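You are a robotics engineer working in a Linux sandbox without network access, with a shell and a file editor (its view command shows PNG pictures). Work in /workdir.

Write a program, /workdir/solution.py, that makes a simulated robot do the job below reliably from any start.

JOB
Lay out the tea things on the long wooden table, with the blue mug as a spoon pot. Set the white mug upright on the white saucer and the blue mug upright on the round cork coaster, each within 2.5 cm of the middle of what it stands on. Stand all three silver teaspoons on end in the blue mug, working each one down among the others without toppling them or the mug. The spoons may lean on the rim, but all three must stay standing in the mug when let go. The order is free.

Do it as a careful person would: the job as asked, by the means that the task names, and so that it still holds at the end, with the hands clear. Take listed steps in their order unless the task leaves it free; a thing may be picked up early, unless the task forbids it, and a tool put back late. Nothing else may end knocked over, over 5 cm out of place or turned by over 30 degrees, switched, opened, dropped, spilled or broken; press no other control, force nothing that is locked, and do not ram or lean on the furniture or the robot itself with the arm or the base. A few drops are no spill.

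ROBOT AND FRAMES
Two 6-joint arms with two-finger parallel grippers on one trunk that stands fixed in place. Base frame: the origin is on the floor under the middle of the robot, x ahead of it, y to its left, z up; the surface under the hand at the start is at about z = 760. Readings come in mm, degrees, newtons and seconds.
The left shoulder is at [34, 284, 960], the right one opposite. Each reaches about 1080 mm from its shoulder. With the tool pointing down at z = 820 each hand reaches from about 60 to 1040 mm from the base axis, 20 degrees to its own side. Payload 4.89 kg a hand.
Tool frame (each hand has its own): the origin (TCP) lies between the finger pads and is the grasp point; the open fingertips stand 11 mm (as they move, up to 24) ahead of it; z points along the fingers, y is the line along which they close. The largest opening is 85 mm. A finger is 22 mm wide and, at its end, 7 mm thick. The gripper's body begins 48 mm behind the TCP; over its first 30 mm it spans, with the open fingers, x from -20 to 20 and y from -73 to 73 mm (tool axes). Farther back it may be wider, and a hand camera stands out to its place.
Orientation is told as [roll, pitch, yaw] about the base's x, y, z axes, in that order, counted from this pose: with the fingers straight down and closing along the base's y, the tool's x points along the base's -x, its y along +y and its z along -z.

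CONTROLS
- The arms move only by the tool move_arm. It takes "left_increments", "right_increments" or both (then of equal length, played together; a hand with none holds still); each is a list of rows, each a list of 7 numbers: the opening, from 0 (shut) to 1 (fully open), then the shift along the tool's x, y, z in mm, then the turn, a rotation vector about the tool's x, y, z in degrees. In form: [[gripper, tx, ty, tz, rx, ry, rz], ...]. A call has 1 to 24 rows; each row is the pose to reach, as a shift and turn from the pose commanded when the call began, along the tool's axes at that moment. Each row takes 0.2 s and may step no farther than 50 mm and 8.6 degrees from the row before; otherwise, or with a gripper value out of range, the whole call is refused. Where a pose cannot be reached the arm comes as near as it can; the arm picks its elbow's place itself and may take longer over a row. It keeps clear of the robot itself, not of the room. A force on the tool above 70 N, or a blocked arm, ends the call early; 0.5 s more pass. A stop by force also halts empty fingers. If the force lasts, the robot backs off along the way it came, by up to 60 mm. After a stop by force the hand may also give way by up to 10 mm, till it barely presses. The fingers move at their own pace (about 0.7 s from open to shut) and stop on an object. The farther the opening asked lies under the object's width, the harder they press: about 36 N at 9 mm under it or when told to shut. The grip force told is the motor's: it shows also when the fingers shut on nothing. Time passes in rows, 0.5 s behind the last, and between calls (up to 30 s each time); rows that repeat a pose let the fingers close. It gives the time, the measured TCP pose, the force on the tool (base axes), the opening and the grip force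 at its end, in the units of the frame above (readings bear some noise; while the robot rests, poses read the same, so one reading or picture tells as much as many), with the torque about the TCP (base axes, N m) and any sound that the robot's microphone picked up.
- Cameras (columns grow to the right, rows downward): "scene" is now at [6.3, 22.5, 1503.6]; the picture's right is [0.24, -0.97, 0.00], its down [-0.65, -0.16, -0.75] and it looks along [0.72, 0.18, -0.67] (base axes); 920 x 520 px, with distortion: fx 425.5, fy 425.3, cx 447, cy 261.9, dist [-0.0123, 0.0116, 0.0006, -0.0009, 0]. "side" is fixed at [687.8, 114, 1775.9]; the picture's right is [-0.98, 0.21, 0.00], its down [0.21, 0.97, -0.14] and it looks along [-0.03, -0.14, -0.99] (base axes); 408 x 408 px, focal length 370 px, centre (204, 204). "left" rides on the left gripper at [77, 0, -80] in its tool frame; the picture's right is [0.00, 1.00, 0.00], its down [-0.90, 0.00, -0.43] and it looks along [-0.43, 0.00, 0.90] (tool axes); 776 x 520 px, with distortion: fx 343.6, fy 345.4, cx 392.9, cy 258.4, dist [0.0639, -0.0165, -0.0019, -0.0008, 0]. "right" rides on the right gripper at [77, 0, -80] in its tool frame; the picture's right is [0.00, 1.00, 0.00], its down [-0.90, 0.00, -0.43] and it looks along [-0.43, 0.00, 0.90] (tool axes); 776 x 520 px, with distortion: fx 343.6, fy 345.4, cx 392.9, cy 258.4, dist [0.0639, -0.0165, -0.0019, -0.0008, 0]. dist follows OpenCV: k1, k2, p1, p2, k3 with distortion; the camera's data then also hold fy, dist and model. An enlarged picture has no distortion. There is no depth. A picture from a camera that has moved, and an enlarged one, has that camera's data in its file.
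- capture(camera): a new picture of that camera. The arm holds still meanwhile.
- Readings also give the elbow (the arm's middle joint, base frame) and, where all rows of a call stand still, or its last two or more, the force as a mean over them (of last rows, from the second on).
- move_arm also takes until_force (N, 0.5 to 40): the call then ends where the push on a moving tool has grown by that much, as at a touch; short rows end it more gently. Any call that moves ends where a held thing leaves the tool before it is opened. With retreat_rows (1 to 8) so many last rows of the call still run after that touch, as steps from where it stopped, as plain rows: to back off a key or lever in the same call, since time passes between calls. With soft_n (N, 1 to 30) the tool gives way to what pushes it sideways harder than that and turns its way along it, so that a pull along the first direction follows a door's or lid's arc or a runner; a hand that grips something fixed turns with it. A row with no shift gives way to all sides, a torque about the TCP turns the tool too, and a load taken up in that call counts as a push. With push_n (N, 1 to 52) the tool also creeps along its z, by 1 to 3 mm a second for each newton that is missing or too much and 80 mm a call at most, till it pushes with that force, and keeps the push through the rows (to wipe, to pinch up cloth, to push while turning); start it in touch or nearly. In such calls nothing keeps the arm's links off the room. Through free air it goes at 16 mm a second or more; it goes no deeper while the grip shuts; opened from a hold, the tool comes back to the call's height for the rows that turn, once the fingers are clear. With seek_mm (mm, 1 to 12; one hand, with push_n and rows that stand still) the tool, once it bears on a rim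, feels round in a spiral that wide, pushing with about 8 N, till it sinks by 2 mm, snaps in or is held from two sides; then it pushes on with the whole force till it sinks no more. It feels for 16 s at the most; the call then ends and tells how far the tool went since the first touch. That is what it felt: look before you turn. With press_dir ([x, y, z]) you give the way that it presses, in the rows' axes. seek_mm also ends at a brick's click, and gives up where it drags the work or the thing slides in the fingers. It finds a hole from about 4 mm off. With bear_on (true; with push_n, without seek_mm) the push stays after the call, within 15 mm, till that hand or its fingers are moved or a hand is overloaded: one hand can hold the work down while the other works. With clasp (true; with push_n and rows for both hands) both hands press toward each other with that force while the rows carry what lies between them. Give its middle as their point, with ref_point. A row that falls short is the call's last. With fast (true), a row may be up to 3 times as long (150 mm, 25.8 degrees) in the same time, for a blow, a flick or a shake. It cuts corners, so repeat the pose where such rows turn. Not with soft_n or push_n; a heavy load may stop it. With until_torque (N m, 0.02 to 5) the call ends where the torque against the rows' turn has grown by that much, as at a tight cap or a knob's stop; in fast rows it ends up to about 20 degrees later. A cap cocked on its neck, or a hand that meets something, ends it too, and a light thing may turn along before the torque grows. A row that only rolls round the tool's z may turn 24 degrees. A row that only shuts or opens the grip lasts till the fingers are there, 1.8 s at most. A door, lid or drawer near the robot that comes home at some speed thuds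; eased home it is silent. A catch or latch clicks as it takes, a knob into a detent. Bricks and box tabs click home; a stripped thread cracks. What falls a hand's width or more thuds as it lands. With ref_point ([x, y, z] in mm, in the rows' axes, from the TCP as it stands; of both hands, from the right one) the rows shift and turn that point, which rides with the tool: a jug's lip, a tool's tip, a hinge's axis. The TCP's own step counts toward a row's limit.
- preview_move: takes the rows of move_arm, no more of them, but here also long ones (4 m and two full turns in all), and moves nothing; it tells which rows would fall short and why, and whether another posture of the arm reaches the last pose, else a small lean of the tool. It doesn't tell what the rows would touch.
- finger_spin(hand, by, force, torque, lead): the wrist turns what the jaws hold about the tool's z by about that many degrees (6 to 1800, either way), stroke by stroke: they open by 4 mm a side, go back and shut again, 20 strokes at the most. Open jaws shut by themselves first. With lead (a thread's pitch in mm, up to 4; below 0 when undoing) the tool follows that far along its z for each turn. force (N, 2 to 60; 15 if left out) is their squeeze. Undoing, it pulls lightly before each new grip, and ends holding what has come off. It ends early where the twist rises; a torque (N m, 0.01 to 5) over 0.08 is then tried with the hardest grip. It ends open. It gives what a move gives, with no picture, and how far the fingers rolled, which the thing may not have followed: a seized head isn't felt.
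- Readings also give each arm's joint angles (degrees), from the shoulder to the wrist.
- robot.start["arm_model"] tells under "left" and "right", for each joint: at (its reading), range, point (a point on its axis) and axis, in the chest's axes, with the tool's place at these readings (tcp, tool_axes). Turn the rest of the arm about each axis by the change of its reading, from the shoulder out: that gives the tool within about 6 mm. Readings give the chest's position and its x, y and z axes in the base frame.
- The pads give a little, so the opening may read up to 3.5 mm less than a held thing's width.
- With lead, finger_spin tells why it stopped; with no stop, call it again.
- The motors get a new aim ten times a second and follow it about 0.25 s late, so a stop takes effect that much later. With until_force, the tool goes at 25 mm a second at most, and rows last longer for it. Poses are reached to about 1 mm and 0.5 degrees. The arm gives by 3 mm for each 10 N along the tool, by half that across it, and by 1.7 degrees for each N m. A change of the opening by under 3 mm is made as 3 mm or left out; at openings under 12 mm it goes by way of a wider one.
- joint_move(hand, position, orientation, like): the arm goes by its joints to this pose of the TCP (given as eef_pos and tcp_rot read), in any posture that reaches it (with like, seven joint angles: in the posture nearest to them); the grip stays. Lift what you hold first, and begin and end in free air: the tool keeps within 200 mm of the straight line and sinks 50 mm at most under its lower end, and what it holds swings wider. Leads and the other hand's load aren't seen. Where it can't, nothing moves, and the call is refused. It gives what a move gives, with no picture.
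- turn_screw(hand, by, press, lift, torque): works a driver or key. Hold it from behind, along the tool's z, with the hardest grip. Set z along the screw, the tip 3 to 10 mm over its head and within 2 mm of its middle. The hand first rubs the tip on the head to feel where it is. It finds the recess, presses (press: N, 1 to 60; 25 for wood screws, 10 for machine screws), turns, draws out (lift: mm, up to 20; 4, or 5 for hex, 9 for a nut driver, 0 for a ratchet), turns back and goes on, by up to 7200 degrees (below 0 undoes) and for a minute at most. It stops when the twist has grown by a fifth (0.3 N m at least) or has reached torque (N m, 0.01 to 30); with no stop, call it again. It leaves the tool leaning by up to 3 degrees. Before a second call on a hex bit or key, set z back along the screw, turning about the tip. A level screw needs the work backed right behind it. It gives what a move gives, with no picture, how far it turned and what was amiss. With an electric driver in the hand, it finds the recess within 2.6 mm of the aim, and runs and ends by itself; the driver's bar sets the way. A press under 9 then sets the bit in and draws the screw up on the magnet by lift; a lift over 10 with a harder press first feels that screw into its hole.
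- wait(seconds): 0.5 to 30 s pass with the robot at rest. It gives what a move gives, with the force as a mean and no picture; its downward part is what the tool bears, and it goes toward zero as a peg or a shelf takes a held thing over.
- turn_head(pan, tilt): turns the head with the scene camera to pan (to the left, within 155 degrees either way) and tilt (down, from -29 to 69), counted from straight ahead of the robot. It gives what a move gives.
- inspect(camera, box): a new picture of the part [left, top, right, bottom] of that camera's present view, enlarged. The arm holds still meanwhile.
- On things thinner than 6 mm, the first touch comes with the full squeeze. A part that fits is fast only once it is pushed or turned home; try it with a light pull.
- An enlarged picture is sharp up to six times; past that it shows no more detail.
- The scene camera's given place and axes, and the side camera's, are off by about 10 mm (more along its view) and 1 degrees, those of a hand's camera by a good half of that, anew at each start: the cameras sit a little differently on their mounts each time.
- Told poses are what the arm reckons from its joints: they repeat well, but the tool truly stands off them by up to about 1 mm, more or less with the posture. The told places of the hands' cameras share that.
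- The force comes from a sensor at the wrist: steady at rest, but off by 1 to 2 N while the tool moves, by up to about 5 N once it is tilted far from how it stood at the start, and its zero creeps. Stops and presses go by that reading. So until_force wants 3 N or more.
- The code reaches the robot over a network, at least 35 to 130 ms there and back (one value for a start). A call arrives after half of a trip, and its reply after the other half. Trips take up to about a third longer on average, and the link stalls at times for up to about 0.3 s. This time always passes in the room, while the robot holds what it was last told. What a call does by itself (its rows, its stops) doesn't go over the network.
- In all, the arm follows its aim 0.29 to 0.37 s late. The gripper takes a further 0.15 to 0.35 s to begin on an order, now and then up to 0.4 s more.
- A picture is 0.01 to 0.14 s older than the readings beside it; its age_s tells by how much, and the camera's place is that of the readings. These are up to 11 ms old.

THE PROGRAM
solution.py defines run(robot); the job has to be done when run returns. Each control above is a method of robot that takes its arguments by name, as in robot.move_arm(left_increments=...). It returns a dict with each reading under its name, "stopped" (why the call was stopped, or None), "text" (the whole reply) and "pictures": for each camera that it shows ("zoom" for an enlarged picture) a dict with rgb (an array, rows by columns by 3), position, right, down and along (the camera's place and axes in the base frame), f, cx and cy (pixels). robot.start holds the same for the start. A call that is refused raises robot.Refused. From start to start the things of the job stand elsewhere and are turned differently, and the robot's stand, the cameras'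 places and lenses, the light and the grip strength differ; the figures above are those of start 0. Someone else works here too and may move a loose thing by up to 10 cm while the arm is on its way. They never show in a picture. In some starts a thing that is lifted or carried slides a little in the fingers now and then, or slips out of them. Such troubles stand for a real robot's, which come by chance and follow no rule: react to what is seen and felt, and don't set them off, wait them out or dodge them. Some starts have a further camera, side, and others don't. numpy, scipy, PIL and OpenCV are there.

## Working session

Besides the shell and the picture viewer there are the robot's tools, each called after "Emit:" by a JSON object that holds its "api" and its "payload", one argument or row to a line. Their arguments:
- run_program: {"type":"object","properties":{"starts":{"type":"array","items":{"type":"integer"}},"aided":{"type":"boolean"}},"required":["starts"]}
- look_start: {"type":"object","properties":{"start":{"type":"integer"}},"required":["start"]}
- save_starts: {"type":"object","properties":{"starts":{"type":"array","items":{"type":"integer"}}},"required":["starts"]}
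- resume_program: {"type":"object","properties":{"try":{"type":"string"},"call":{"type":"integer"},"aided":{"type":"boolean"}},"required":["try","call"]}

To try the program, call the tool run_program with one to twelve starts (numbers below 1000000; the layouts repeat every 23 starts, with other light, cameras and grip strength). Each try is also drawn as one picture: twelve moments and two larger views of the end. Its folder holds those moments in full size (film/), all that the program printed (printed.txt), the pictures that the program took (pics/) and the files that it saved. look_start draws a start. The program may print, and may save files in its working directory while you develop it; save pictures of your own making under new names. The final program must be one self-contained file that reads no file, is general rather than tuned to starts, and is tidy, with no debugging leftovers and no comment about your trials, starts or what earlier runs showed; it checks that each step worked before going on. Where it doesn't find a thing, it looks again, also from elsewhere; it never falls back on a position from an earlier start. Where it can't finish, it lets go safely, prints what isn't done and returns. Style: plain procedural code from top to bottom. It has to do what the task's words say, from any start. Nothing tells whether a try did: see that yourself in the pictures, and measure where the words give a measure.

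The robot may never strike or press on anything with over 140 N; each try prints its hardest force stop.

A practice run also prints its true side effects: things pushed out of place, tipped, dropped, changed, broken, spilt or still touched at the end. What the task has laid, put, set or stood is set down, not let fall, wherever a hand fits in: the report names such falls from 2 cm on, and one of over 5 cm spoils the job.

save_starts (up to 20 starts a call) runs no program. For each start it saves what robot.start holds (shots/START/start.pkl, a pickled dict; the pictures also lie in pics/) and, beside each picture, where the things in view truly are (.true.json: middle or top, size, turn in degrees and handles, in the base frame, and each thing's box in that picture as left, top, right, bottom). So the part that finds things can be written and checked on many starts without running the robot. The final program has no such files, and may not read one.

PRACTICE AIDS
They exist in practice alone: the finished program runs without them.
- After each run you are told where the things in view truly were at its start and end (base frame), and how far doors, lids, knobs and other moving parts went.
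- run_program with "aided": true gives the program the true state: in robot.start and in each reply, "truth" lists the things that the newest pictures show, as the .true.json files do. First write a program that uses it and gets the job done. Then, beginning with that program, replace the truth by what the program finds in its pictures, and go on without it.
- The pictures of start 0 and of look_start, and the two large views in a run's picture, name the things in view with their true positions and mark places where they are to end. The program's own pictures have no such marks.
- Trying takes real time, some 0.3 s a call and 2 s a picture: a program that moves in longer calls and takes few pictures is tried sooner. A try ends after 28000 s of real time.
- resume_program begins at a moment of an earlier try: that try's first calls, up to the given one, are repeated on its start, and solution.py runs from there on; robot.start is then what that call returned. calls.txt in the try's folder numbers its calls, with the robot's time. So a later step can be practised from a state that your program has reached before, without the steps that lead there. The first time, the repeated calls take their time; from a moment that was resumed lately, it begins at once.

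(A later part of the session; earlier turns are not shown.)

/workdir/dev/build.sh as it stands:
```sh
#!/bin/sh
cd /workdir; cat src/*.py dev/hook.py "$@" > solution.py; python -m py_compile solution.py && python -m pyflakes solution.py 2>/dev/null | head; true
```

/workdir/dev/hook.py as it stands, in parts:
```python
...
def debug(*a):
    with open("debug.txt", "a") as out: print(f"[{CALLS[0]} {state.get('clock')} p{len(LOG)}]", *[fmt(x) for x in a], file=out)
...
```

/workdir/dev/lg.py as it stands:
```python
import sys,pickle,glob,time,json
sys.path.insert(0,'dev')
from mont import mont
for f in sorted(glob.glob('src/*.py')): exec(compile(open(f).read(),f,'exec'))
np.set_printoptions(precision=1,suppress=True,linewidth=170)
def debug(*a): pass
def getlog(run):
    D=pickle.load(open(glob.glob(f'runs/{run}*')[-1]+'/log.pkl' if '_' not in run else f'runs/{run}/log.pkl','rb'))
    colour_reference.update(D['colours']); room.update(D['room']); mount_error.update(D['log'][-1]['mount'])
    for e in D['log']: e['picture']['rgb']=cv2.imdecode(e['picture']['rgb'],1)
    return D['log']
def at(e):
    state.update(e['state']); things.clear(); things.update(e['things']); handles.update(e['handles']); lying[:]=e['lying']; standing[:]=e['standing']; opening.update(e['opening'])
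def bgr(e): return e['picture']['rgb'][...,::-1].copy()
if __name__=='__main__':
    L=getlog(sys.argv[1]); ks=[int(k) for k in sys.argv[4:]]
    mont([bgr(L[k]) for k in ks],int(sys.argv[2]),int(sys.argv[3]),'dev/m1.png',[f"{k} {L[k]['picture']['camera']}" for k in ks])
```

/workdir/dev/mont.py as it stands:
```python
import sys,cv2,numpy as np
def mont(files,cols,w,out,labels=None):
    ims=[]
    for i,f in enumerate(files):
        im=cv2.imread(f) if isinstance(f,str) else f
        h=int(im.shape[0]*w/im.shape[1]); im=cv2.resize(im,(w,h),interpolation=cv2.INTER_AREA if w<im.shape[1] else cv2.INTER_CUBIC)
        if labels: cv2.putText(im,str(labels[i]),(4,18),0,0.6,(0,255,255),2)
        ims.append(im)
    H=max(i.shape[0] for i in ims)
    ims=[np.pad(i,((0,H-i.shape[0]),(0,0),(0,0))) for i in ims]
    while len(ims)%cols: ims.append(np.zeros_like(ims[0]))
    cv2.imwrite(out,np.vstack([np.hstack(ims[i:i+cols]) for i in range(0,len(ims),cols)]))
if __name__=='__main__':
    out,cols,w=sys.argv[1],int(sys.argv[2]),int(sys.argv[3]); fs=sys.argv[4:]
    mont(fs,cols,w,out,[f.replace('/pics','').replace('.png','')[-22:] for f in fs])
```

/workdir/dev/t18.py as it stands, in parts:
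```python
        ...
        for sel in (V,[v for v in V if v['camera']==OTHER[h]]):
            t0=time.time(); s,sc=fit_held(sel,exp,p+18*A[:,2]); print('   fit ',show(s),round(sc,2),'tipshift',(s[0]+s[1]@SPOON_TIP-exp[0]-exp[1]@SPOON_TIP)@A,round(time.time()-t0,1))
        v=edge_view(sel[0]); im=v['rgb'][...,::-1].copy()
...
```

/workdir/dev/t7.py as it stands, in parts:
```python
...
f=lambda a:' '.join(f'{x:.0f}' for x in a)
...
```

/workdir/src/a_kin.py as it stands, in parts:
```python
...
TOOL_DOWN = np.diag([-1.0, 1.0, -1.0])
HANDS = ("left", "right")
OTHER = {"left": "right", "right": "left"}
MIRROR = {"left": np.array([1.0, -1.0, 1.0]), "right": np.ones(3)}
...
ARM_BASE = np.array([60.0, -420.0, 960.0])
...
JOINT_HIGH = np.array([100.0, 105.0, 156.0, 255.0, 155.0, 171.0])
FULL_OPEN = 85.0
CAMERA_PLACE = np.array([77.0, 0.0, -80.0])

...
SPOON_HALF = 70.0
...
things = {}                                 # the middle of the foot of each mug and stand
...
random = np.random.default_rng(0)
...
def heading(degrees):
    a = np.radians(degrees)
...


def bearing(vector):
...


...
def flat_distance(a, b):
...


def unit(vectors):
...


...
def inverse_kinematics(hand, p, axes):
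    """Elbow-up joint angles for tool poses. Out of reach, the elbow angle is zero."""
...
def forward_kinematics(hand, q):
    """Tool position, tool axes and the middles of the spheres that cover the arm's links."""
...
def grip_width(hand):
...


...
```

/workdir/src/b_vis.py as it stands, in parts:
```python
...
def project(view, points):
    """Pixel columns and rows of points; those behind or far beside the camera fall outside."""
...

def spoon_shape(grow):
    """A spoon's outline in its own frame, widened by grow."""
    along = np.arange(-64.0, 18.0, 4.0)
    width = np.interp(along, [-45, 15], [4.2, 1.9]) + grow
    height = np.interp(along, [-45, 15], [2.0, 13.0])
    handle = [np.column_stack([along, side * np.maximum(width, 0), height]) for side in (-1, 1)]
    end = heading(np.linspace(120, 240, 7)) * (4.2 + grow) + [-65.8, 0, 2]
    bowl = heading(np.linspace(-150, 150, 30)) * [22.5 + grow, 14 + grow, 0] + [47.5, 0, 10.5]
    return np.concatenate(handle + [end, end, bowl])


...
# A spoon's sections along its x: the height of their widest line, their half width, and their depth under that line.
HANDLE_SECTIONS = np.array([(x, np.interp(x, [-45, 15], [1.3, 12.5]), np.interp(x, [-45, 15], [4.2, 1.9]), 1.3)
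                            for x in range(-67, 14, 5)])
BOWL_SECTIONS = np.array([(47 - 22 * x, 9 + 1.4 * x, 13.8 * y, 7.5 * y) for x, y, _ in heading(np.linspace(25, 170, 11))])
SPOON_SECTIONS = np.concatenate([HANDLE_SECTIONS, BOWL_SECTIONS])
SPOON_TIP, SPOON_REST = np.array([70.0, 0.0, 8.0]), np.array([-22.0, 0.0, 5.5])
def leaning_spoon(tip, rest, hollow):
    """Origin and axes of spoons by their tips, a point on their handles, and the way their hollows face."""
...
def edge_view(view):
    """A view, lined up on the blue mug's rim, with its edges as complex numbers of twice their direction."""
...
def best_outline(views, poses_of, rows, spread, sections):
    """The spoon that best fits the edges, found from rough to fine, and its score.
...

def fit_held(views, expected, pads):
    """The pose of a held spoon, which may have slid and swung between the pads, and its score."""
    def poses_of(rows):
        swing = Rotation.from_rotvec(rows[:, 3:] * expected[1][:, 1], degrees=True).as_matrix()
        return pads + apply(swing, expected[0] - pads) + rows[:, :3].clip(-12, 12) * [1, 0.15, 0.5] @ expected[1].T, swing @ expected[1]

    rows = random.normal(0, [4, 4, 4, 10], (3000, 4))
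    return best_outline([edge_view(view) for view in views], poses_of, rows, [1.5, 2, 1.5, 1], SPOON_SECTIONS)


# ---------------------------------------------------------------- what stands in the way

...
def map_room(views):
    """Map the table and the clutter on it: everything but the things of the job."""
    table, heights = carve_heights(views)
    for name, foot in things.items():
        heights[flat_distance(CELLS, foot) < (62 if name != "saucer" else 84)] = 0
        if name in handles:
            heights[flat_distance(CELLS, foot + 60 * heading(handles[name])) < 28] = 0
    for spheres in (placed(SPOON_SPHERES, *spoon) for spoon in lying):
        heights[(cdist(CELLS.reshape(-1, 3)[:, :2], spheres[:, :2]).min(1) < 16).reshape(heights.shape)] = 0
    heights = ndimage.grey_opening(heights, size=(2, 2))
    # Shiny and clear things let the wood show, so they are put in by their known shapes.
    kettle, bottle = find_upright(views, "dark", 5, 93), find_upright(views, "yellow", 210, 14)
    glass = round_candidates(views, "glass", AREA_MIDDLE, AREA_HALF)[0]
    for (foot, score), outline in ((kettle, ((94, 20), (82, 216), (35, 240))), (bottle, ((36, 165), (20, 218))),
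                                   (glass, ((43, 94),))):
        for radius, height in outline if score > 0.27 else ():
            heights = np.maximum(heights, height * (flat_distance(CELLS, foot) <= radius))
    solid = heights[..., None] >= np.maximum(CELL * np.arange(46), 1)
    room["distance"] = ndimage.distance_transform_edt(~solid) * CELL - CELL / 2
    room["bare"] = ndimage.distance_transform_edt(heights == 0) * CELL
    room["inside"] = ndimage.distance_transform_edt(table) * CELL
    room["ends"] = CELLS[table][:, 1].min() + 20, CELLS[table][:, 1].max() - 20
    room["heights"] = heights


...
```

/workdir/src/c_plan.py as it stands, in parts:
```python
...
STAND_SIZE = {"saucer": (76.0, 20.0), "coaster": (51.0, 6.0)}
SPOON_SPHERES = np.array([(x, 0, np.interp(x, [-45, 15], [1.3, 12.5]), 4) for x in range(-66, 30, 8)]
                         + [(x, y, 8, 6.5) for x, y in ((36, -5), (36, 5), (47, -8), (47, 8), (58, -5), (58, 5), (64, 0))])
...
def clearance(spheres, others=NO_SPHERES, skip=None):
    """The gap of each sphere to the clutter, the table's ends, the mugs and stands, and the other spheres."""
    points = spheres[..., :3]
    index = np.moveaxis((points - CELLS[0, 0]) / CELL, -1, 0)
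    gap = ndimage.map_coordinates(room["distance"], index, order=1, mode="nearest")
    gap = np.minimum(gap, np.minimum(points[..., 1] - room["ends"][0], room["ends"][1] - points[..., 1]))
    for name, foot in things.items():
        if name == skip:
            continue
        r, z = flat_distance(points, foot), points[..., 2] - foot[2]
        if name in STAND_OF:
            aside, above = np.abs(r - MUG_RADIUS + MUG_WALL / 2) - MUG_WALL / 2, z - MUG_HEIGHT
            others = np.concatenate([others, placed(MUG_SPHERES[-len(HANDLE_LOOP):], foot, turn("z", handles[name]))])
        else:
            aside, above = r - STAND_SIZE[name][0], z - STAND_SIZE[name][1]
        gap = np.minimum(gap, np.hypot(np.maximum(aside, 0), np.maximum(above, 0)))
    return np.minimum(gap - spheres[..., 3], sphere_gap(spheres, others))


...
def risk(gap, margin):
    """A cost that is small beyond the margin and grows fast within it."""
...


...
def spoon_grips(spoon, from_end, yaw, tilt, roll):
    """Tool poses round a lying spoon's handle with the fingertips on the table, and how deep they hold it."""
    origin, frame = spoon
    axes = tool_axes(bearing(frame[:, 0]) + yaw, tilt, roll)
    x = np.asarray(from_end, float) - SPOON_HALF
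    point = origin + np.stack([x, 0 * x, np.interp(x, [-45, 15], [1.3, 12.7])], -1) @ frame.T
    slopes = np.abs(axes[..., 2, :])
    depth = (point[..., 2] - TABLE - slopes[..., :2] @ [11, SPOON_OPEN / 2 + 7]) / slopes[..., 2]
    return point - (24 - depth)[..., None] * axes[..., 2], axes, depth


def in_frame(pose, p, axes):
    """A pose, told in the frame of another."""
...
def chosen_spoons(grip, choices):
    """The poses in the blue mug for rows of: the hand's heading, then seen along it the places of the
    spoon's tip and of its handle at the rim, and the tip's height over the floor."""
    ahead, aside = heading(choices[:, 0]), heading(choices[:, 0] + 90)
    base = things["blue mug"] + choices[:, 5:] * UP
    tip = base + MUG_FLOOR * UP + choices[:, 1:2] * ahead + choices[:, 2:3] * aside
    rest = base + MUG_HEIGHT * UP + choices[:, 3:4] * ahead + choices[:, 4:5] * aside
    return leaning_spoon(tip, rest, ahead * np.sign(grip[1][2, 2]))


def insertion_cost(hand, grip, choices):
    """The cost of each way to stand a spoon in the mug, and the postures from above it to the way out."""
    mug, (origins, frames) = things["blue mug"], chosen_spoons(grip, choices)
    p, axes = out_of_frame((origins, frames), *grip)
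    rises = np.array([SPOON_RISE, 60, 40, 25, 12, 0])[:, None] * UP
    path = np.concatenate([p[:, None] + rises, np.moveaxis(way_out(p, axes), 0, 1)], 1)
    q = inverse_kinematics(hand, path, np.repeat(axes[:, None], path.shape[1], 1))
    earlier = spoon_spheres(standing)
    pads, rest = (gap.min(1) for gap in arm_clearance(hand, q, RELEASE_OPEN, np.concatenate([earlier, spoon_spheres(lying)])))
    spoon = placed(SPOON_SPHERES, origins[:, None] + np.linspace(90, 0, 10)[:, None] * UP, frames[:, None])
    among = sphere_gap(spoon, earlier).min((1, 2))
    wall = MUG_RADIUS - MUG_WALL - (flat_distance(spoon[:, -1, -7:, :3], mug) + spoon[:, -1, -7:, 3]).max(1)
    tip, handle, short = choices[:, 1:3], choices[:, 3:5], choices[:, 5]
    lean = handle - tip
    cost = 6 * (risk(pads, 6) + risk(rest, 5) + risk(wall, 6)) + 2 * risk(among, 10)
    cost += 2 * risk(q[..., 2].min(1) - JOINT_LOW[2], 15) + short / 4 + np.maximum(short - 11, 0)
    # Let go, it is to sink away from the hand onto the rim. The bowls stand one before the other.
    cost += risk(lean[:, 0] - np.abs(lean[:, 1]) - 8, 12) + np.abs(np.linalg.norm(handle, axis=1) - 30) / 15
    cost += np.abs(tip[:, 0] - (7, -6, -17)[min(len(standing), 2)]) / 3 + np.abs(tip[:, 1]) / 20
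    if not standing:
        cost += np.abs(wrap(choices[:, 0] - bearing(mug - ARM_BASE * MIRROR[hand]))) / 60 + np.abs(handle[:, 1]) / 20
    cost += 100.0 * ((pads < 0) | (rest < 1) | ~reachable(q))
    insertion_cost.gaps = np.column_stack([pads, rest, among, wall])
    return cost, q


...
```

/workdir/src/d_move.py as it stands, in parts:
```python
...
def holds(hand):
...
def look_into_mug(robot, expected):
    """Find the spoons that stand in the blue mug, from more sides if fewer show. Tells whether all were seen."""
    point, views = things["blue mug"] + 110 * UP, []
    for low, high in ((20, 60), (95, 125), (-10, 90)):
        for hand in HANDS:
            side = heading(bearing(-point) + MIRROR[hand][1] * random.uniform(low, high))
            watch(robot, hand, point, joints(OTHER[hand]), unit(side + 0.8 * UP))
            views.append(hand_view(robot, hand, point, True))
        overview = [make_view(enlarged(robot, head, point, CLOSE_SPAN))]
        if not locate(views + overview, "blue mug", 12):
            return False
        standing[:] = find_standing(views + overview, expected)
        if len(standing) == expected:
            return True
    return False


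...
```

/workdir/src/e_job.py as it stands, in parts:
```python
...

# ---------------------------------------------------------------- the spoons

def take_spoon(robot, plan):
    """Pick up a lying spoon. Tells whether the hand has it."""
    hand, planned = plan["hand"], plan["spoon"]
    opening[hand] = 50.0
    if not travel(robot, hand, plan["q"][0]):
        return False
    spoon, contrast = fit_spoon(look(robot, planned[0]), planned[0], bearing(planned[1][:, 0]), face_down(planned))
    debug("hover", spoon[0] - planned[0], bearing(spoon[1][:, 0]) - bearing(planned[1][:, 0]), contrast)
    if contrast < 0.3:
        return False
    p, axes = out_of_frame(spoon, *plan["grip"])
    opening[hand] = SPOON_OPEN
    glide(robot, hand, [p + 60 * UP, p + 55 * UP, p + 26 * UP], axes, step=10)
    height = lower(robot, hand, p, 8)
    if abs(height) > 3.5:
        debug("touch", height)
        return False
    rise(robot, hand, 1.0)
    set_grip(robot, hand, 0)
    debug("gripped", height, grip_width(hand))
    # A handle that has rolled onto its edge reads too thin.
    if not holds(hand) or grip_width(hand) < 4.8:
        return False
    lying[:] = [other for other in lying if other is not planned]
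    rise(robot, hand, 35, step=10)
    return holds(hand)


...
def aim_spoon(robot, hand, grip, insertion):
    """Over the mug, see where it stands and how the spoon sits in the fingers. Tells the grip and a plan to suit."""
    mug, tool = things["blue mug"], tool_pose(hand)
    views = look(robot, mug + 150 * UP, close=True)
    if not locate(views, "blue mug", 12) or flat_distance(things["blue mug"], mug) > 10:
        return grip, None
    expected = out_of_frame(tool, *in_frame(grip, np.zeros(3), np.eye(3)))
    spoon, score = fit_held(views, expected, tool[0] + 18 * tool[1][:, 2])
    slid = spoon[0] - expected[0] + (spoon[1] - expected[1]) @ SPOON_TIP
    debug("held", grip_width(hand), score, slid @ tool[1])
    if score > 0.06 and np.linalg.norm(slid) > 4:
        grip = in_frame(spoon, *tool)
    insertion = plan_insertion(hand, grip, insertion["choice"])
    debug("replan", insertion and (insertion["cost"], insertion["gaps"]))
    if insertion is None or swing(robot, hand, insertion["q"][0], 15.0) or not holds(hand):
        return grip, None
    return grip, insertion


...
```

View /workdir/dev/m1.png

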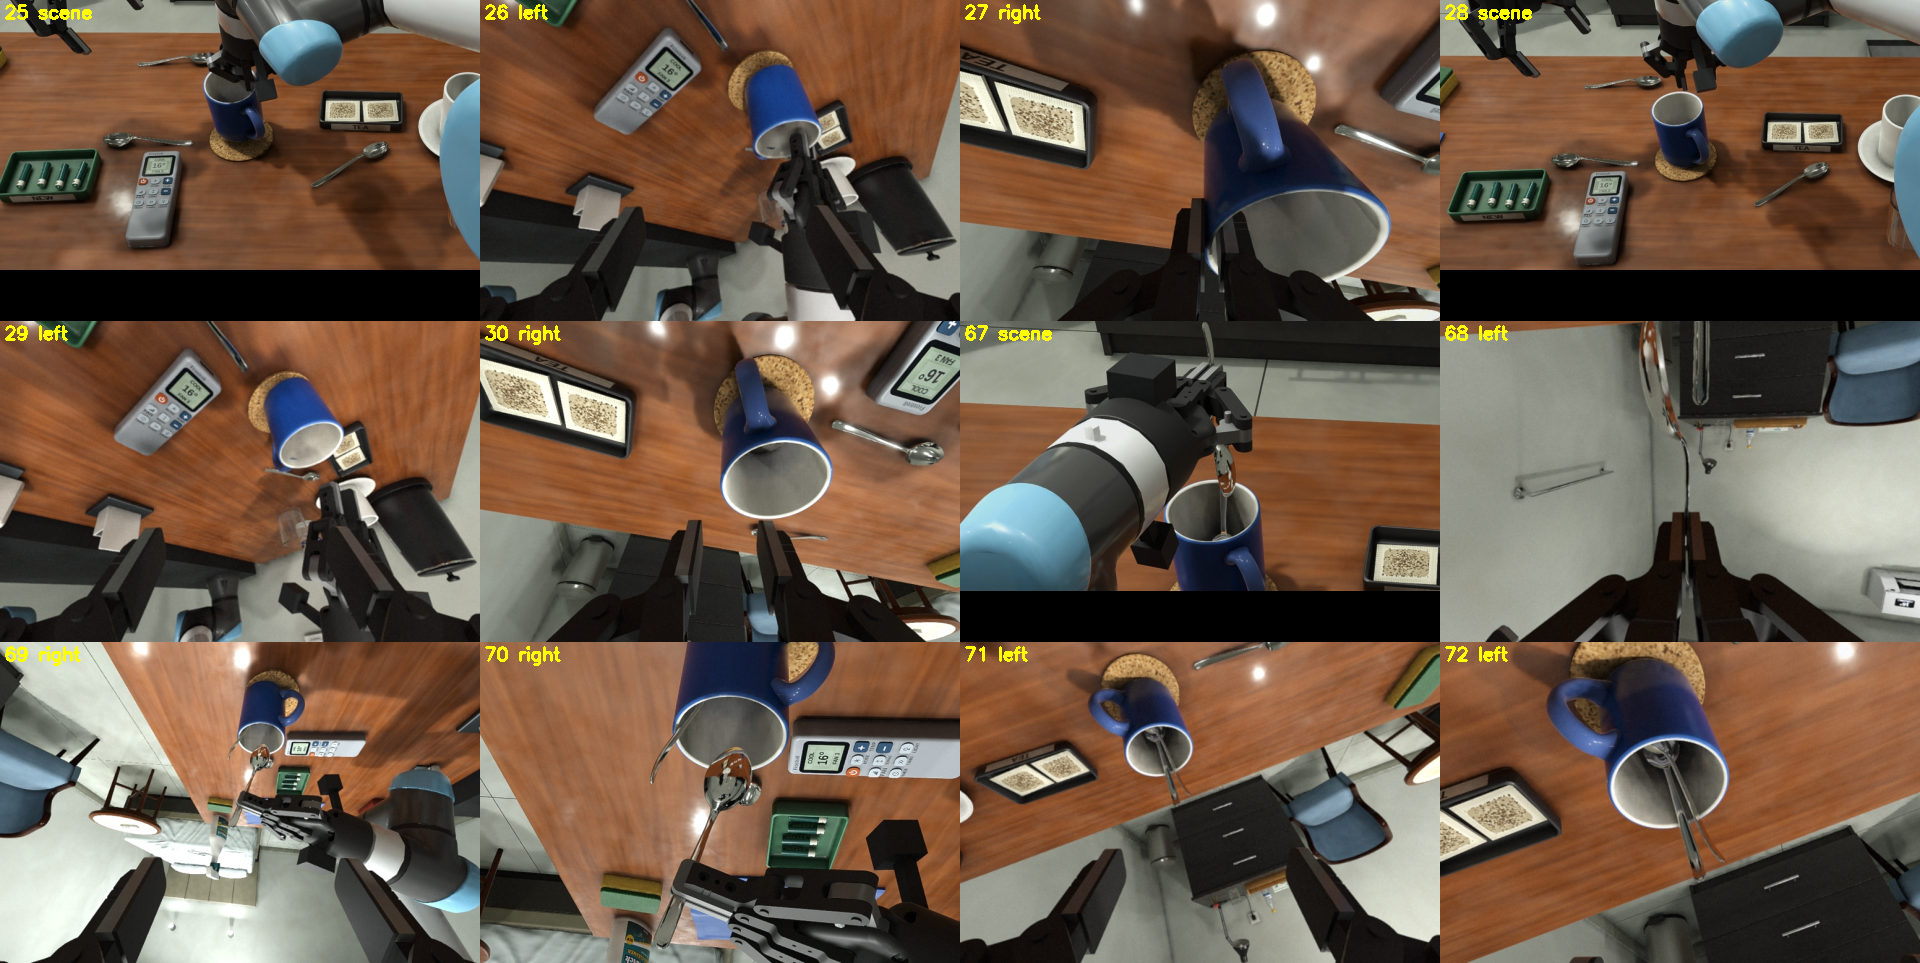

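```bash
cd /workdir && cat > dev/t20.py <<'EOF'
__name__='x'
exec(open('dev/lg.py').read())
for p,r in (([357.7, 28.7, 903.2],[-1.4, 76.7, -166.4]),([358.4, 29.2, 889.0],[1.2, 73.8, -164.4]),([358.3, 27.9, 894.0],[-6.4, 74.6, -171.2]),([358.1, 29.6, 898.5],[14.1, 75.5, -152.0])):
    A=Rotation.from_euler("xyz", r, degrees=True).as_matrix() @ TOOL_DOWN
    q=inverse_kinematics('right',np.array(p),A); print(q)
    print(forward_kinematics('right',q)[2][-9:].round().tolist())
EOF
python dev/t20.py; grep -n "^12[89]\|^13[0-2]" runs/012_start8/calls.txt | cut -c1-400; rm -f dev/m1.png; python - <<'EOF'
import cv2,glob
fs=sorted(glob.glob('/workdir/runs/012_start8/film/*')); print(fs)
cv2.imwrite('/workdir/dev/m1.png',cv2.imread(fs[0]))
EOF
```

```text
[  59.8   46.1  129.1  246.8  133.3 -166.8]
[[239.0, -132.0, 864.0], [200.0, -109.0, 864.0], [157.0, -84.0, 864.0], [114.0, -60.0, 864.0], [110.0, -67.0, 840.0], [122.0, -46.0, 911.0], [107.0, -39.0, 965.0], [149.0, -27.0, 954.0], [187.0, -17.0, 945.0]]
[  59.7   46.1  129.4  243.   133.1 -164.6]
[[238.0, -134.0, 864.0], [200.0, -111.0, 864.0], [156.0, -86.0, 864.0], [114.0, -61.0, 864.0], [109.0, -70.0, 841.0], [124.0, -45.0, 910.0], [110.0, -34.0, 963.0], [152.0, -24.0, 951.0], [189.0, -14.0, 940.0]]
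[  59.3   46.   129.9  245.1  131.9 -164. ]
[[239.0, -138.0, 864.0], [200.0, -115.0, 864.0], [157.0, -90.0, 864.0], [115.0, -65.0, 864.0], [111.0, -72.0, 841.0], [124.0, -49.0, 911.0], [110.0, -41.0, 964.0], [152.0, -29.0, 953.0], [189.0, -19.0, 942.0]]
[  60.5   46.3  128.4  244.5  135.2 -169. ]
[[238.0, -126.0, 863.0], [199.0, -104.0, 863.0], [155.0, -79.0, 863.0], [113.0, -55.0, 863.0], [109.0, -63.0, 840.0], [121.0, -40.0, 910.0], [106.0, -31.0, 963.0], [149.0, -21.0, 952.0], [186.0, -11.0, 943.0]]
128:128 269.1 s move_arm
129:129 270.5 s move_arm
130:130 271.3 s move_arm
131:131 272.2 s move_arm
132:132 274.6 s move_arm
['/workdir/runs/012_start8/film/00_0s.png', '/workdir/runs/012_start8/film/01_19s.png', '/workdir/runs/012_start8/film/02_81s.png', '/workdir/runs/012_start8/film/03_102s.png', '/workdir/runs/012_start8/film/04_133s.png', '/workdir/runs/012_start8/film/05_200s.png', '/workdir/runs/012_start8/film/06_283s.png', '/workdir/runs/012_start8/film/07_334s.png', '/workdir/runs/012_start8/film/08_436s.png', '/workdir/runs/012_start8/film/09_542s.png', '/workdir/runs/012_start8/film/10_699s.png', '/workdir/runs/012_start8/film/11_794s.png']
```

View /workdir/dev/m1.png

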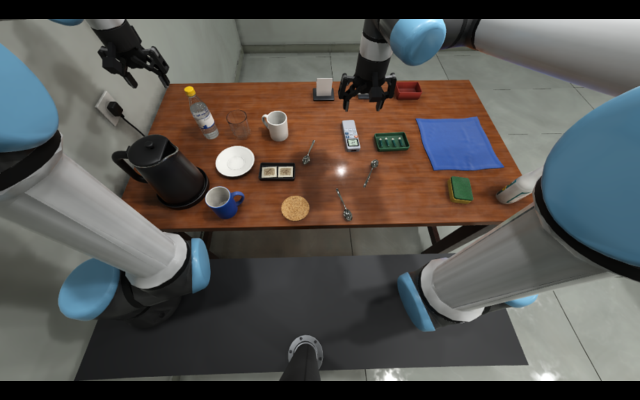

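```bash
cd /workdir && cat > dev/t21.py <<'EOF'
__name__='x'
exec(open('dev/lg.py').read())
L=getlog('012_start8'); e=L[0]; at(e); v=e['picture']; im=bgr(e)
for z,col in ((797,(0,255,0)),(770,(0,255,255))):
  for x in (100,150,200,250):
    for u,w in zip(*project(v,np.array([(x,y,z) for y in range(-600,601,50)],float))): cv2.circle(im,(int(u),int(w)),2,col,-1)
for z in range(800,1300,50):
    for u,w in zip(*project(v,np.array([(0,0,z),(50,0,z)],float))): cv2.circle(im,(int(u),int(w)),2,(0,0,255),-1)
cv2.imwrite('dev/m1.png',cv2.resize(im,None,fx=1.5,fy=1.5))
print(v['position'])
EOF
rm -f dev/m1.png; python dev/t21.py
```

```text
[   0.8    0.  1490.7]
```

View /workdir/dev/m1.png

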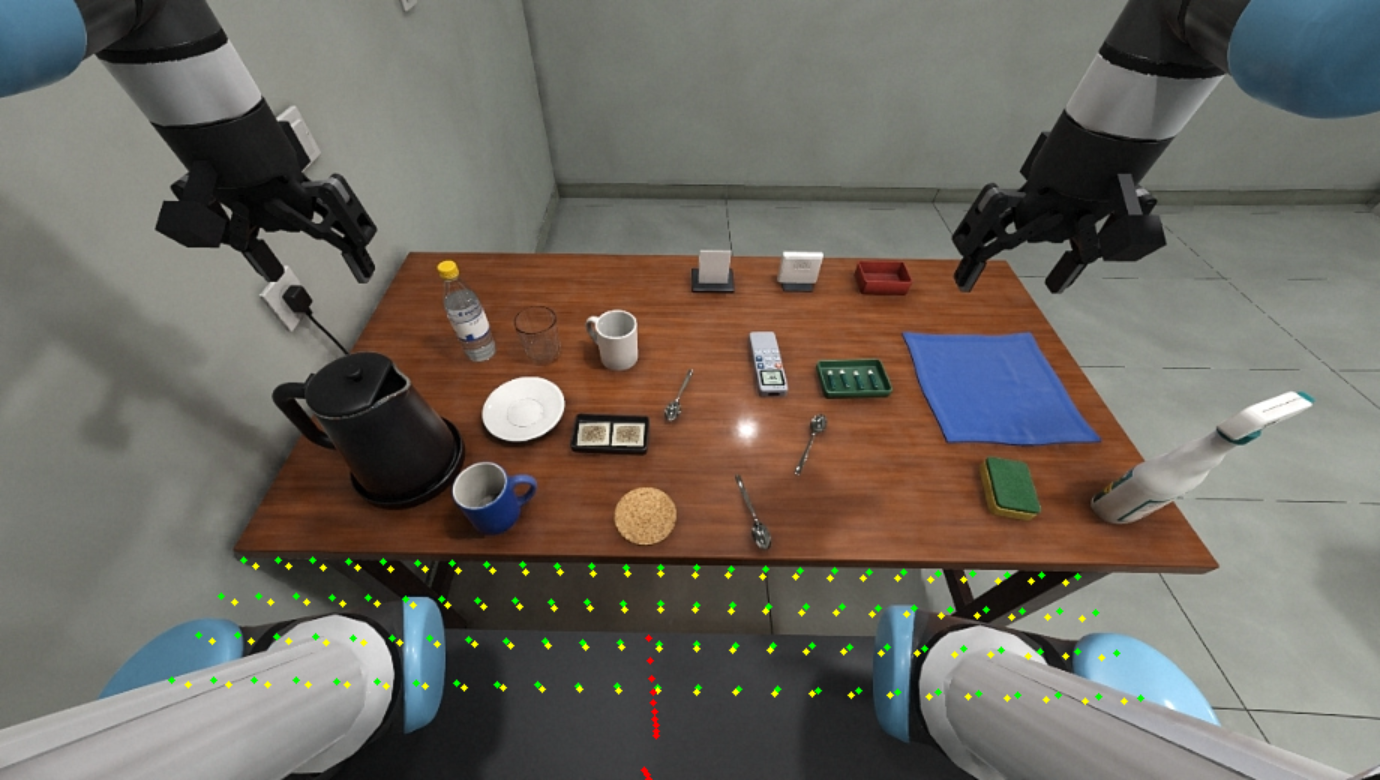

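```bash
cd /workdir && python - <<'EOF'
def sub(f, old, new):
    s=open(f).read(); assert s.count(old)==1,(f,old,s.count(old)); open(f,'w').write(s.replace(old,new))
sub('src/a_kin.py','''FULL_OPEN = 85.0
''','''PLINTH_FRONT, PLINTH_TOP, MAST, MAST_RADIUS = 175.0, 795.0, np.array([-60.0, 0.0, 0.0]), 60.0
FULL_OPEN = 85.0
''')
sub('src/c_plan.py','''    """The gap of each sphere to the clutter, the table's ends, the mugs and stands, and the other spheres."""
''','''    """The gap of each sphere to the clutter, the table's ends, the trunk, the mugs and stands, and the other spheres."""
''')
sub('src/c_plan.py','''    for name, foot in things.items():
        if name == skip:''','''    gap = np.minimum(gap, np.maximum(points[..., 0] - PLINTH_FRONT, points[..., 2] - PLINTH_TOP))
    gap = np.minimum(gap, flat_distance(points, MAST) - MAST_RADIUS)
    for name, foot in things.items():
        if name == skip:''')
sub('src/c_plan.py','''np.array([(x, 0, np.interp(x, [-45, 15], [1.3, 12.5]), 4) for x in range(-66, 30, 8)]''','''np.array([(*handle_point(x), 4) for x in range(-66, 30, 8)]''')
sub('src/c_plan.py','''    x = np.asarray(from_end, float) - SPOON_HALF
    point = origin + np.stack([x, 0 * x, np.interp(x, [-45, 15], [1.3, 12.7])], -1) @ frame.T
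''','''    point = origin + handle_point(from_end - SPOON_HALF) @ frame.T
''')
sub('src/c_plan.py','''    return leaning_spoon(tip, rest, ahead * np.sign(grip[1][2, 2]))''','''    return leaning_spoon(tip, rest, heading(choices[:, 0] - np.degrees(np.arctan2(*grip[1][1:, 2]))))''')
sub('src/c_plan.py','''    if not standing:
        cost +=''','''    sunk = origins + frames @ SPOON_REST
    sunk = sunk - unit(frames[..., 0] * [1, 1, 0]) * (33 - flat_distance(sunk, mug))[:, None]
    for origin, frame in standing:
        cost += 1.5 * risk(flat_distance(sunk, origin + frame @ SPOON_REST), 20)
    if not standing:
        cost +=''')
sub('src/c_plan.py','''    # Let go, it is to sink away from the hand onto the rim. The bowls stand one before the other.
''','''    # Let go, it is to sink away from the hand onto a free part of the rim. The bowls stand one before the other.
''')
sub('src/b_vis.py','''def spoon_shape(grow):''','''def handle_point(x):
    """The middle of a spoon's handle, in the spoon's own frame."""
    return np.stack(np.broadcast_arrays(x, 0.0, np.interp(x, [-45, 15], [1.3, 12.6])), -1)


def spoon_shape(grow):''')
sub('src/b_vis.py','''np.array([(x, np.interp(x, [-45, 15], [1.3, 12.5]), np.interp(x, [-45, 15], [4.2, 1.9]), 1.3)
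                            for x in range(-67, 14, 5)])''','''np.array([(x, handle_point(x)[2], np.interp(x, [-45, 15], [4.2, 1.9]), 1.3) for x in range(-67, 14, 5)])''')
s=open('src/b_vis.py').read()
a=s.index("def fit_held"); b=s.index("# ---------------------------------------------------------------- what stands")
s=s[:a]+'''def fit_held(views, expected, tool, roll):
    """The pose and score of a held spoon that has rolled by this much, and may have slid and swung between the pads."""
    origin, frame = expected
    pivot = origin + frame @ handle_point((tool[0] - origin) @ frame[:, 0])
    rolled = Rotation.from_rotvec(roll * frame @ unit(handle_point(15) - handle_point(-45)), degrees=True)

    def poses_of(rows):
        turned = (Rotation.from_rotvec(rows[:, 3:] * tool[1][:, 1], degrees=True) * rolled).as_matrix()
        return pivot + turned @ (origin - pivot) + rows[:, :3].clip(-12, 12) * [1, 0.15, 0.5] @ tool[1].T, turned @ frame

    rows = random.normal(0, [4, 4, 4, 10], (3000, 4))
    return best_outline([edge_view(view) for view in views], poses_of, rows, [1.5, 2, 1.5, 1], SPOON_SECTIONS)


'''+s[b:]
open('src/b_vis.py','w').write(s)
sub('src/e_job.py','''    spoon, score = fit_held(views, expected, tool[0] + 18 * tool[1][:, 2])
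''','''    rolls = (90, -90) if grip_width(hand) < ON_EDGE else (0,)
    spoon, score = max((fit_held(views, expected, tool, roll) for roll in rolls), key=lambda fit: fit[1])
''')
sub('src/e_job.py','''    if score > 0.06 and np.linalg.norm(slid) > 4:
        grip = in_frame(spoon, *tool)
''','''    if score > 0.05 and np.linalg.norm(slid) > 4:
        grip = in_frame(spoon, *tool)
''')
sub('src/e_job.py','''    # A handle that has rolled onto its edge reads too thin.
    if not holds(hand) or grip_width(hand) < 4.8:''','''    if not holds(hand) or grip_width(hand) < ON_EDGE:''')
sub('src/e_job.py','''# ---------------------------------------------------------------- the spoons
''','''# ---------------------------------------------------------------- the spoons

ON_EDGE = 4.8                               # a handle that reads thinner has rolled between the pads

''')
sub('src/d_move.py','''    for low, high in ((20, 60), (95, 125), (-10, 90)):
        for hand in HANDS:
            side = heading(bearing(-point) + MIRROR[hand][1] * random.uniform(low, high))
''','''    facing = bearing(sum((frame[:, 0] for _, frame in standing), -0.01 * unit(point)))
    for low, high in ((20, 60), (75, 115), (0, 90)):
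        for hand in HANDS:
            sides = heading(facing + np.array([-1, 1]) * random.uniform(low, high))
            side = sides[(sides @ (ARM_BASE * MIRROR[hand] - ARM_BASE * MIRROR[OTHER[hand]])).argmax()]
''')
sub('dev/t18.py','''t0=time.time(); s,sc=fit_held(sel,exp,p+18*A[:,2]); print(''','''t0=time.time(); F=[fit_held(sel,exp,(p,A),roll) for roll in ((0,90,-90))]; s,sc=max(F,key=lambda f:f[1]); print([round(f[1],2) for f in F],''')
EOF
rm -f dev/m1.png; python dev/t18.py 012_start18 012_start8 012_start1 | grep -v "exp " | cut -c1-150; python dev/t7.py 8 | cut -c1-220
```

```text
012_start18 [34, 36]
   true c [-27.1   1.1  20.6] hd [-7.   0.  19.2] tilt 82 foot 883.0
[0.11, 0.0, -0.05]    fit  c [-27.1   1.8  21. ] hd [-8.2  1.8 19.7] tilt 81.5 foot 884 0.11 tipshift [-0.1  1.8  7.6] 1.1
[0.07, -0.01, -0.07]    fit  c [-27.    1.7  21. ] hd [-8.   1.7 19.8] tilt 81.4 foot 884 0.07 tipshift [0.1 1.7 7.5] 0.5
012_start18 [67, 68, 70]
   true c [27.2 -2.8 17.5] hd [ 7.7 -0.  17.2] tilt 100 foot 881.0
[-0.0, 0.21, 0.05]    fit  c [26.  -0.9 17.8] hd [ 7.3  2.6 17.9] tilt 71.9 foot 886 0.21 tipshift [ -2.1 -12.9   0.3] 1.4
[0.09, 0.2, 0.1]    fit  c [25.3 -1.5 17.8] hd [ 6.6  2.  17.9] tilt 71.9 foot 887 0.2 tipshift [ -2.8 -13.5   0.2] 0.4
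012_start18 [84, 86, 87]
   true c [29.7 -0.6 19. ] hd [10.  -1.1 18.8] tilt 75 foot 881.0
[0.11, 0.05, 0.02]    fit  c [30.6  0.6 19.2] hd [11.6  0.6 19.6] tilt 73.3 foot 882 0.11 tipshift [ 3.5  0.6 -0.5] 1.4
[0.06, -0.01, -0.03]    fit  c [32.4 -0.9 17.9] hd [13.4 -0.9 18.3] tilt 73.5 foot 881 0.06 tipshift [ 5.3 -0.9 -1.7] 0.4
012_start8 [51, 53]
   true c [-23.2   0.   18.2] hd [-3.8 -0.4 18.2] tilt 78 foot 887.0
[0.08, 0.05, 0.04]    fit  c [-22.    0.5  17.7] hd [-3.   0.5 17.7] tilt 77.8 foot 890 0.08 tipshift [ 5.   0.5 -0.4] 0.9
[0.06, 0.03, 0.03]    fit  c [-24.5   1.6  17.7] hd [-5.5  1.6 18. ] tilt 76.9 foot 888 0.06 tipshift [ 2.5  1.6 -1.5] 0.4
012_start8 [71, 72, 74]
   true c [27.5  0.7 18.4] hd [ 8.1 -0.2 18.4] tilt 79 foot 883.0
[0.04, -0.08, -0.07]    fit  c [27.6  1.8 18.7] hd [ 8.7  1.8 19.4] tilt 77.2 foot 885 0.04 tipshift [ 0.6  1.8 -1.8] 1.4
[0.07, -0.0, -0.02]    fit  c [20.2  1.2 19.4] hd [ 1.2  1.2 19.9] tilt 77.9 foot 892 0.07 tipshift [-6.9  1.2 -0.3] 0.5
012_start8 [83, 84, 86]
   true c [27.8  0.5 18.4] hd [ 8.   0.7 18.7] tilt 75 foot 879.0
[0.1, -0.09, -0.05]    fit  c [26.2  1.8 18.3] hd [ 7.2  1.8 18.8] tilt 72.9 foot 883 0.1 tipshift [-0.9  1.8 -1.5] 1.5
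[0.08, -0.02, -0.03]    fit  c [29.2  0.2 17.7] hd [10.2  0.2 18.1] tilt 73.0 foot 880 0.08 tipshift [ 2.1  0.2 -2. ] 0.5
012_start8 [99, 100, 102]
   true c [26.9 -0.5 18.6] hd [ 6.9 -0.7 18.2] tilt 71 foot 882.0
[0.09, -0.11, -0.08]    fit  c [26.1 -0.2 19. ] hd [ 7.1 -0.2 19.1] tilt 70.1 foot 885 0.09 tipshift [-0.9 -0.2  0.9] 1.5
[0.08, -0.01, -0.03]    fit  c [27.9 -1.  19.4] hd [ 8.9 -1.  19.4] tilt 70.1 foot 883 0.08 tipshift [ 0.9 -1.   1.3] 0.5
012_start1 [35, 37]
   true c [-27.1   0.8  18.3] hd [-7.6  1.3 18.5] tilt 78 foot 884.0
[0.25, 0.07, -0.07]    fit  c [-26.5   0.9  19.8] hd [-7.5  0.9 19.5] tilt 78.6 foot 885 0.25 tipshift [0.5 0.9 2.8] 1.1
[0.13, -0.03, -0.05]    fit  c [-27.    0.5  19.8] hd [-8.   0.5 19.5] tilt 78.4 foot 884 0.13 tipshift [-0.   0.5  2.7] 0.5
012_start1 [45, 46, 48]
   true c [26.4 -1.  18.1] hd [ 7.9 -0.6 18. ] tilt 77 foot 881.0
[0.26, 0.01, -0.03]    fit  c [26.6  0.9 19.7] hd [ 7.6  0.9 19.6] tilt 76.9 foot 882 0.26 tipshift [-0.4  0.9  2.1] 2.3
[0.12, -0.02, -0.0]    fit  c [26.4 -0.2 19.6] hd [ 7.4 -0.2 19.4] tilt 77.2 foot 883 0.12 tipshift [-0.6 -0.2  2.4] 0.5
012_start1 [57, 58, 60]
   true c [-25.5   0.9  17.1] hd [-6.6  0.7 17.7] tilt 74 foot 884.0
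[0.12, 0.08, -0.01]    fit  c [-27.1   1.8  16.7] hd [-8.1  1.8 16.4] tilt 74.6 foot 885 0.12 tipshift [-0.1  1.8 -0.3] 1.4
[0.1, 0.04, 0.0]    fit  c [-29.3  -1.5  18.4] hd [-10.3  -1.5  18.3] tilt 74.3 foot 883 0.1 tipshift [-2.3 -1.5  1.1] 0.5
8 coaster 347 31 3
   white r c1.7 gaps 12 10 52 23 tilt 2 lift 45 h 73;   blue  r c2.2 gaps 11 9 60 20 tilt 9 lift 28 h -43;
   l0 c5.4 5 7 994 14 -140 6 -2 27 -1 9;   r0 c4.9 5 5 4 9 155 -6 -14 20 -6 8;   r0 c5.8 6 5 3 8 127 -17 -10 13 -11 11; t 14
```

View /workdir/dev/m1.png

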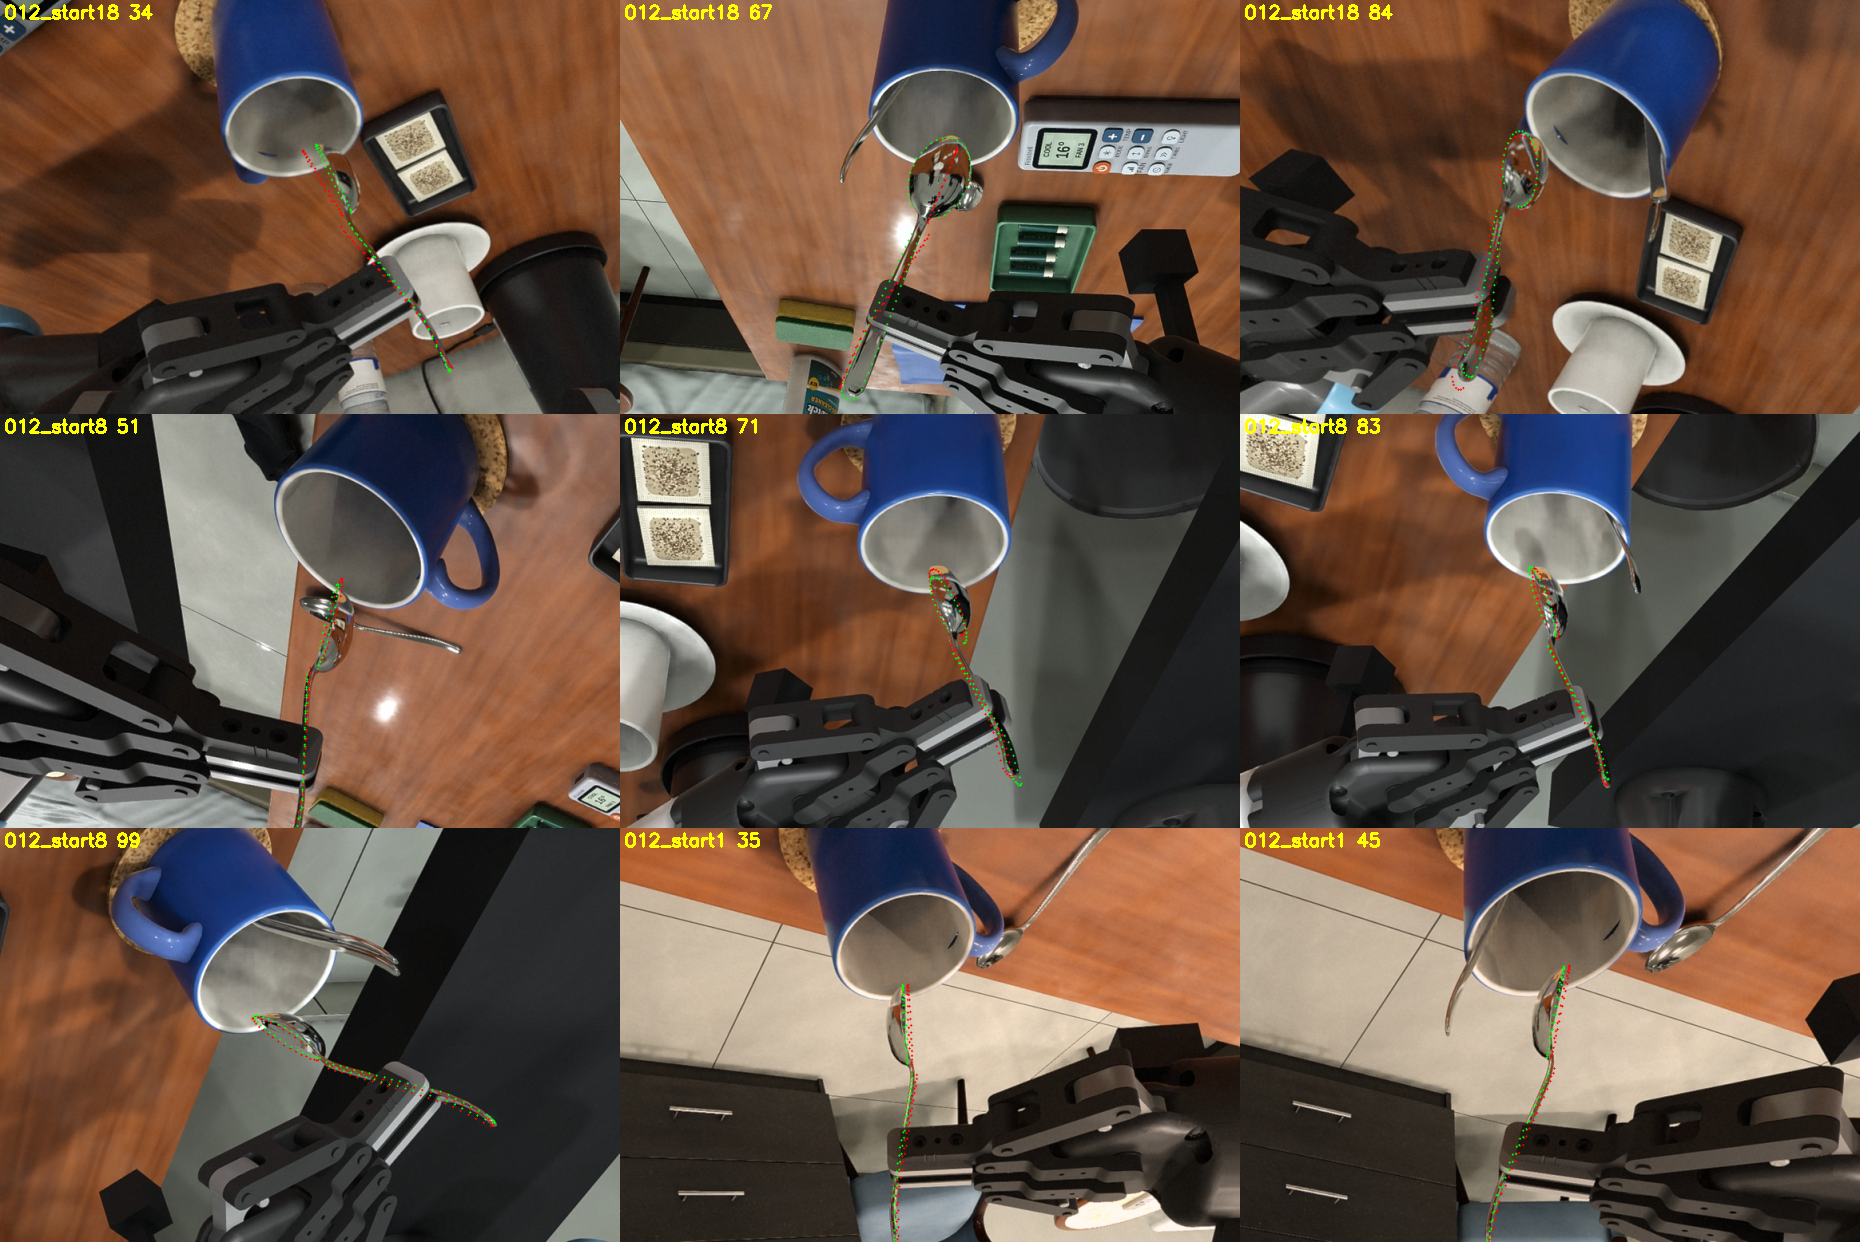

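```bash
cd /workdir
cat > dev/brief.sh <<'EOF'
#!/bin/sh
for d in runs/$1_start*; do echo "== $d"; python - $d/debug.txt <<'PY'
import sys,re
out=[]
for l in open(sys.argv[1]):
    h,t=l.strip().split('] ',1); w=t.replace('(',' ').split()
    if w[0]=='plan' and w[1]=='spoon': out.append(f"\n  {h}] {w[2][0]}{w[3][0]} c{w[4]}")
    elif w[0]=='plan': out.append(f"\n  {h}] "+' '.join(w[1:5]))
    elif w[0]=='stands': out.append('st'+w[-1][-3:])
    elif w[0]=='held': out.append('held '+re.sub(r'\s+',' ',t[5:]))
    elif w[0] in('down','gripped','pinched','set'): out.append(' '.join(w[:3 if w[0] in('gripped','set') else 2]))
    elif w[0]=='hover': out.append('hv'+w[-1])
    elif w[0]=='replan': out.append('re'+w[1])
    elif w[0] in('SETBACK','STOP','REFUSED','touch','laid','end'): out.append(t[:60])
print(' '.join(out))
PY
done
EOF
sh dev/brief.sh 012 | grep -A7 "start1$\|start22\|start9\|start10" | cut -c1-200; sh dev/build.sh
```

```text
== runs/012_start1

  [33 49.9 p14] white mug right 1.77 pinched 5.60 set down 0.91 
  [52 106.1 p23] blue mug right 3.29 pinched 5.90 set down 1.61 
  [72 137.1 p32] l- c4.51 hv0.82 gripped -0.40 8.50 held 8.50 0.24 [0.4 1.5 4.1] re3.61 down -0.24 st.60 
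  [103 202.8 p43] l1 c3.99 hv0.71 gripped -0.10 7.90 held 7.90 0.24 [-0.3 0.6 3.5] re3.39 down 0.10 st.54 st.25 
  [132 263.8 p54] l- c9.24 hv0.87 gripped -0.20 7.90 held 7.90 0.12 [0. 1.8 0.5] re8.37 down 0.23 st.76 st.55 st.27 st.65 st.59 st.28 end 660.74
== runs/012_start10

  [33 49.3 p14] white mug right 1.67 pinched 6.50 set down 0.27 
  [52 107.6 p23] blue mug right 2.67 pinched 6.50 set down 0.25 
  [72 143.8 p31] l1 c4.55 hv0.89 gripped 0.10 8.30 held 8.30 0.24 [-1. 0.8 0.3] re3.86 down -0.31 st.49 
  [102 205.7 p42] l1 c4.05 hv0.64 gripped -0.10 8.30 held 8.30 0.24 [ 1. 0.3 -0.7] re3.64 down 0.39 st.69 st.09 st.01 st.16 
  [139 271.3 p59] l1 c6.42 hv0.60 gripped 0.00 8.30 held 8.30 0.29 [ 1. -0.5 -0.9] re5.55 down 0.23 st.60 st.53 st.22 st.64 st.44 st.17 end 680.14
== runs/012_start18
--
== runs/012_start22

  [33 51.5 p14] white mug right 1.73 pinched 6.50 set down 3.41 
  [52 109.5 p23] blue mug right 10.12 pinched 7.60 set down 0.61 
  [73 145.9 p32] l1 c4.14 hv0.89 gripped 0.30 7.90 held 7.90 0.26 [-2.6 1.8 1.6] re3.70 down 0.62 st.60 
  [103 208.4 p43] l1 c3.78 hv0.86 gripped 0.50 8.50 held 7.90 0.20 [-1.4 1.8 8.4] re3.18 down 0.12 st.78 st.40 
  [132 262.3 p55] l1 c5.00 hv0.57 gripped 0.40 8.50 held 8.50 0.17 [-0.6 0.8 3.8] re3.75 down -0.74 st.77 st.64 st.29 st.83 st.66 st.49 end 653.11
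== runs/012_start8
--
== runs/012_start9

  [33 49.5 p14] white mug right 1.68 pinched 6.50 set down 0.67 
  [51 106.5 p22] blue mug right 4.69 pinched 7.60 set down 1.51 
  [71 136.8 p31] l1 c4.29 hv0.69 gripped 0.10 8.30 held 8.30 0.15 [1.6 1.8 0.3] re3.81 down 0.13 st.62 
  [101 197.2 p43] l1 c3.85 hv0.58 gripped 0.30 8.30 held 8.30 0.17 [0.1 0.7 0.3] re3.62 down -0.06 st.65 st.53 
  [130 253.5 p55] l- c6.91 hv0.81 gripped 0.20 7.90 held 8.30 0.16 [-0. -1.8 -1. ] re6.98 down -0.28 st.78 st.53 st.51 st.80 st.57 st.61 end 645.61
```

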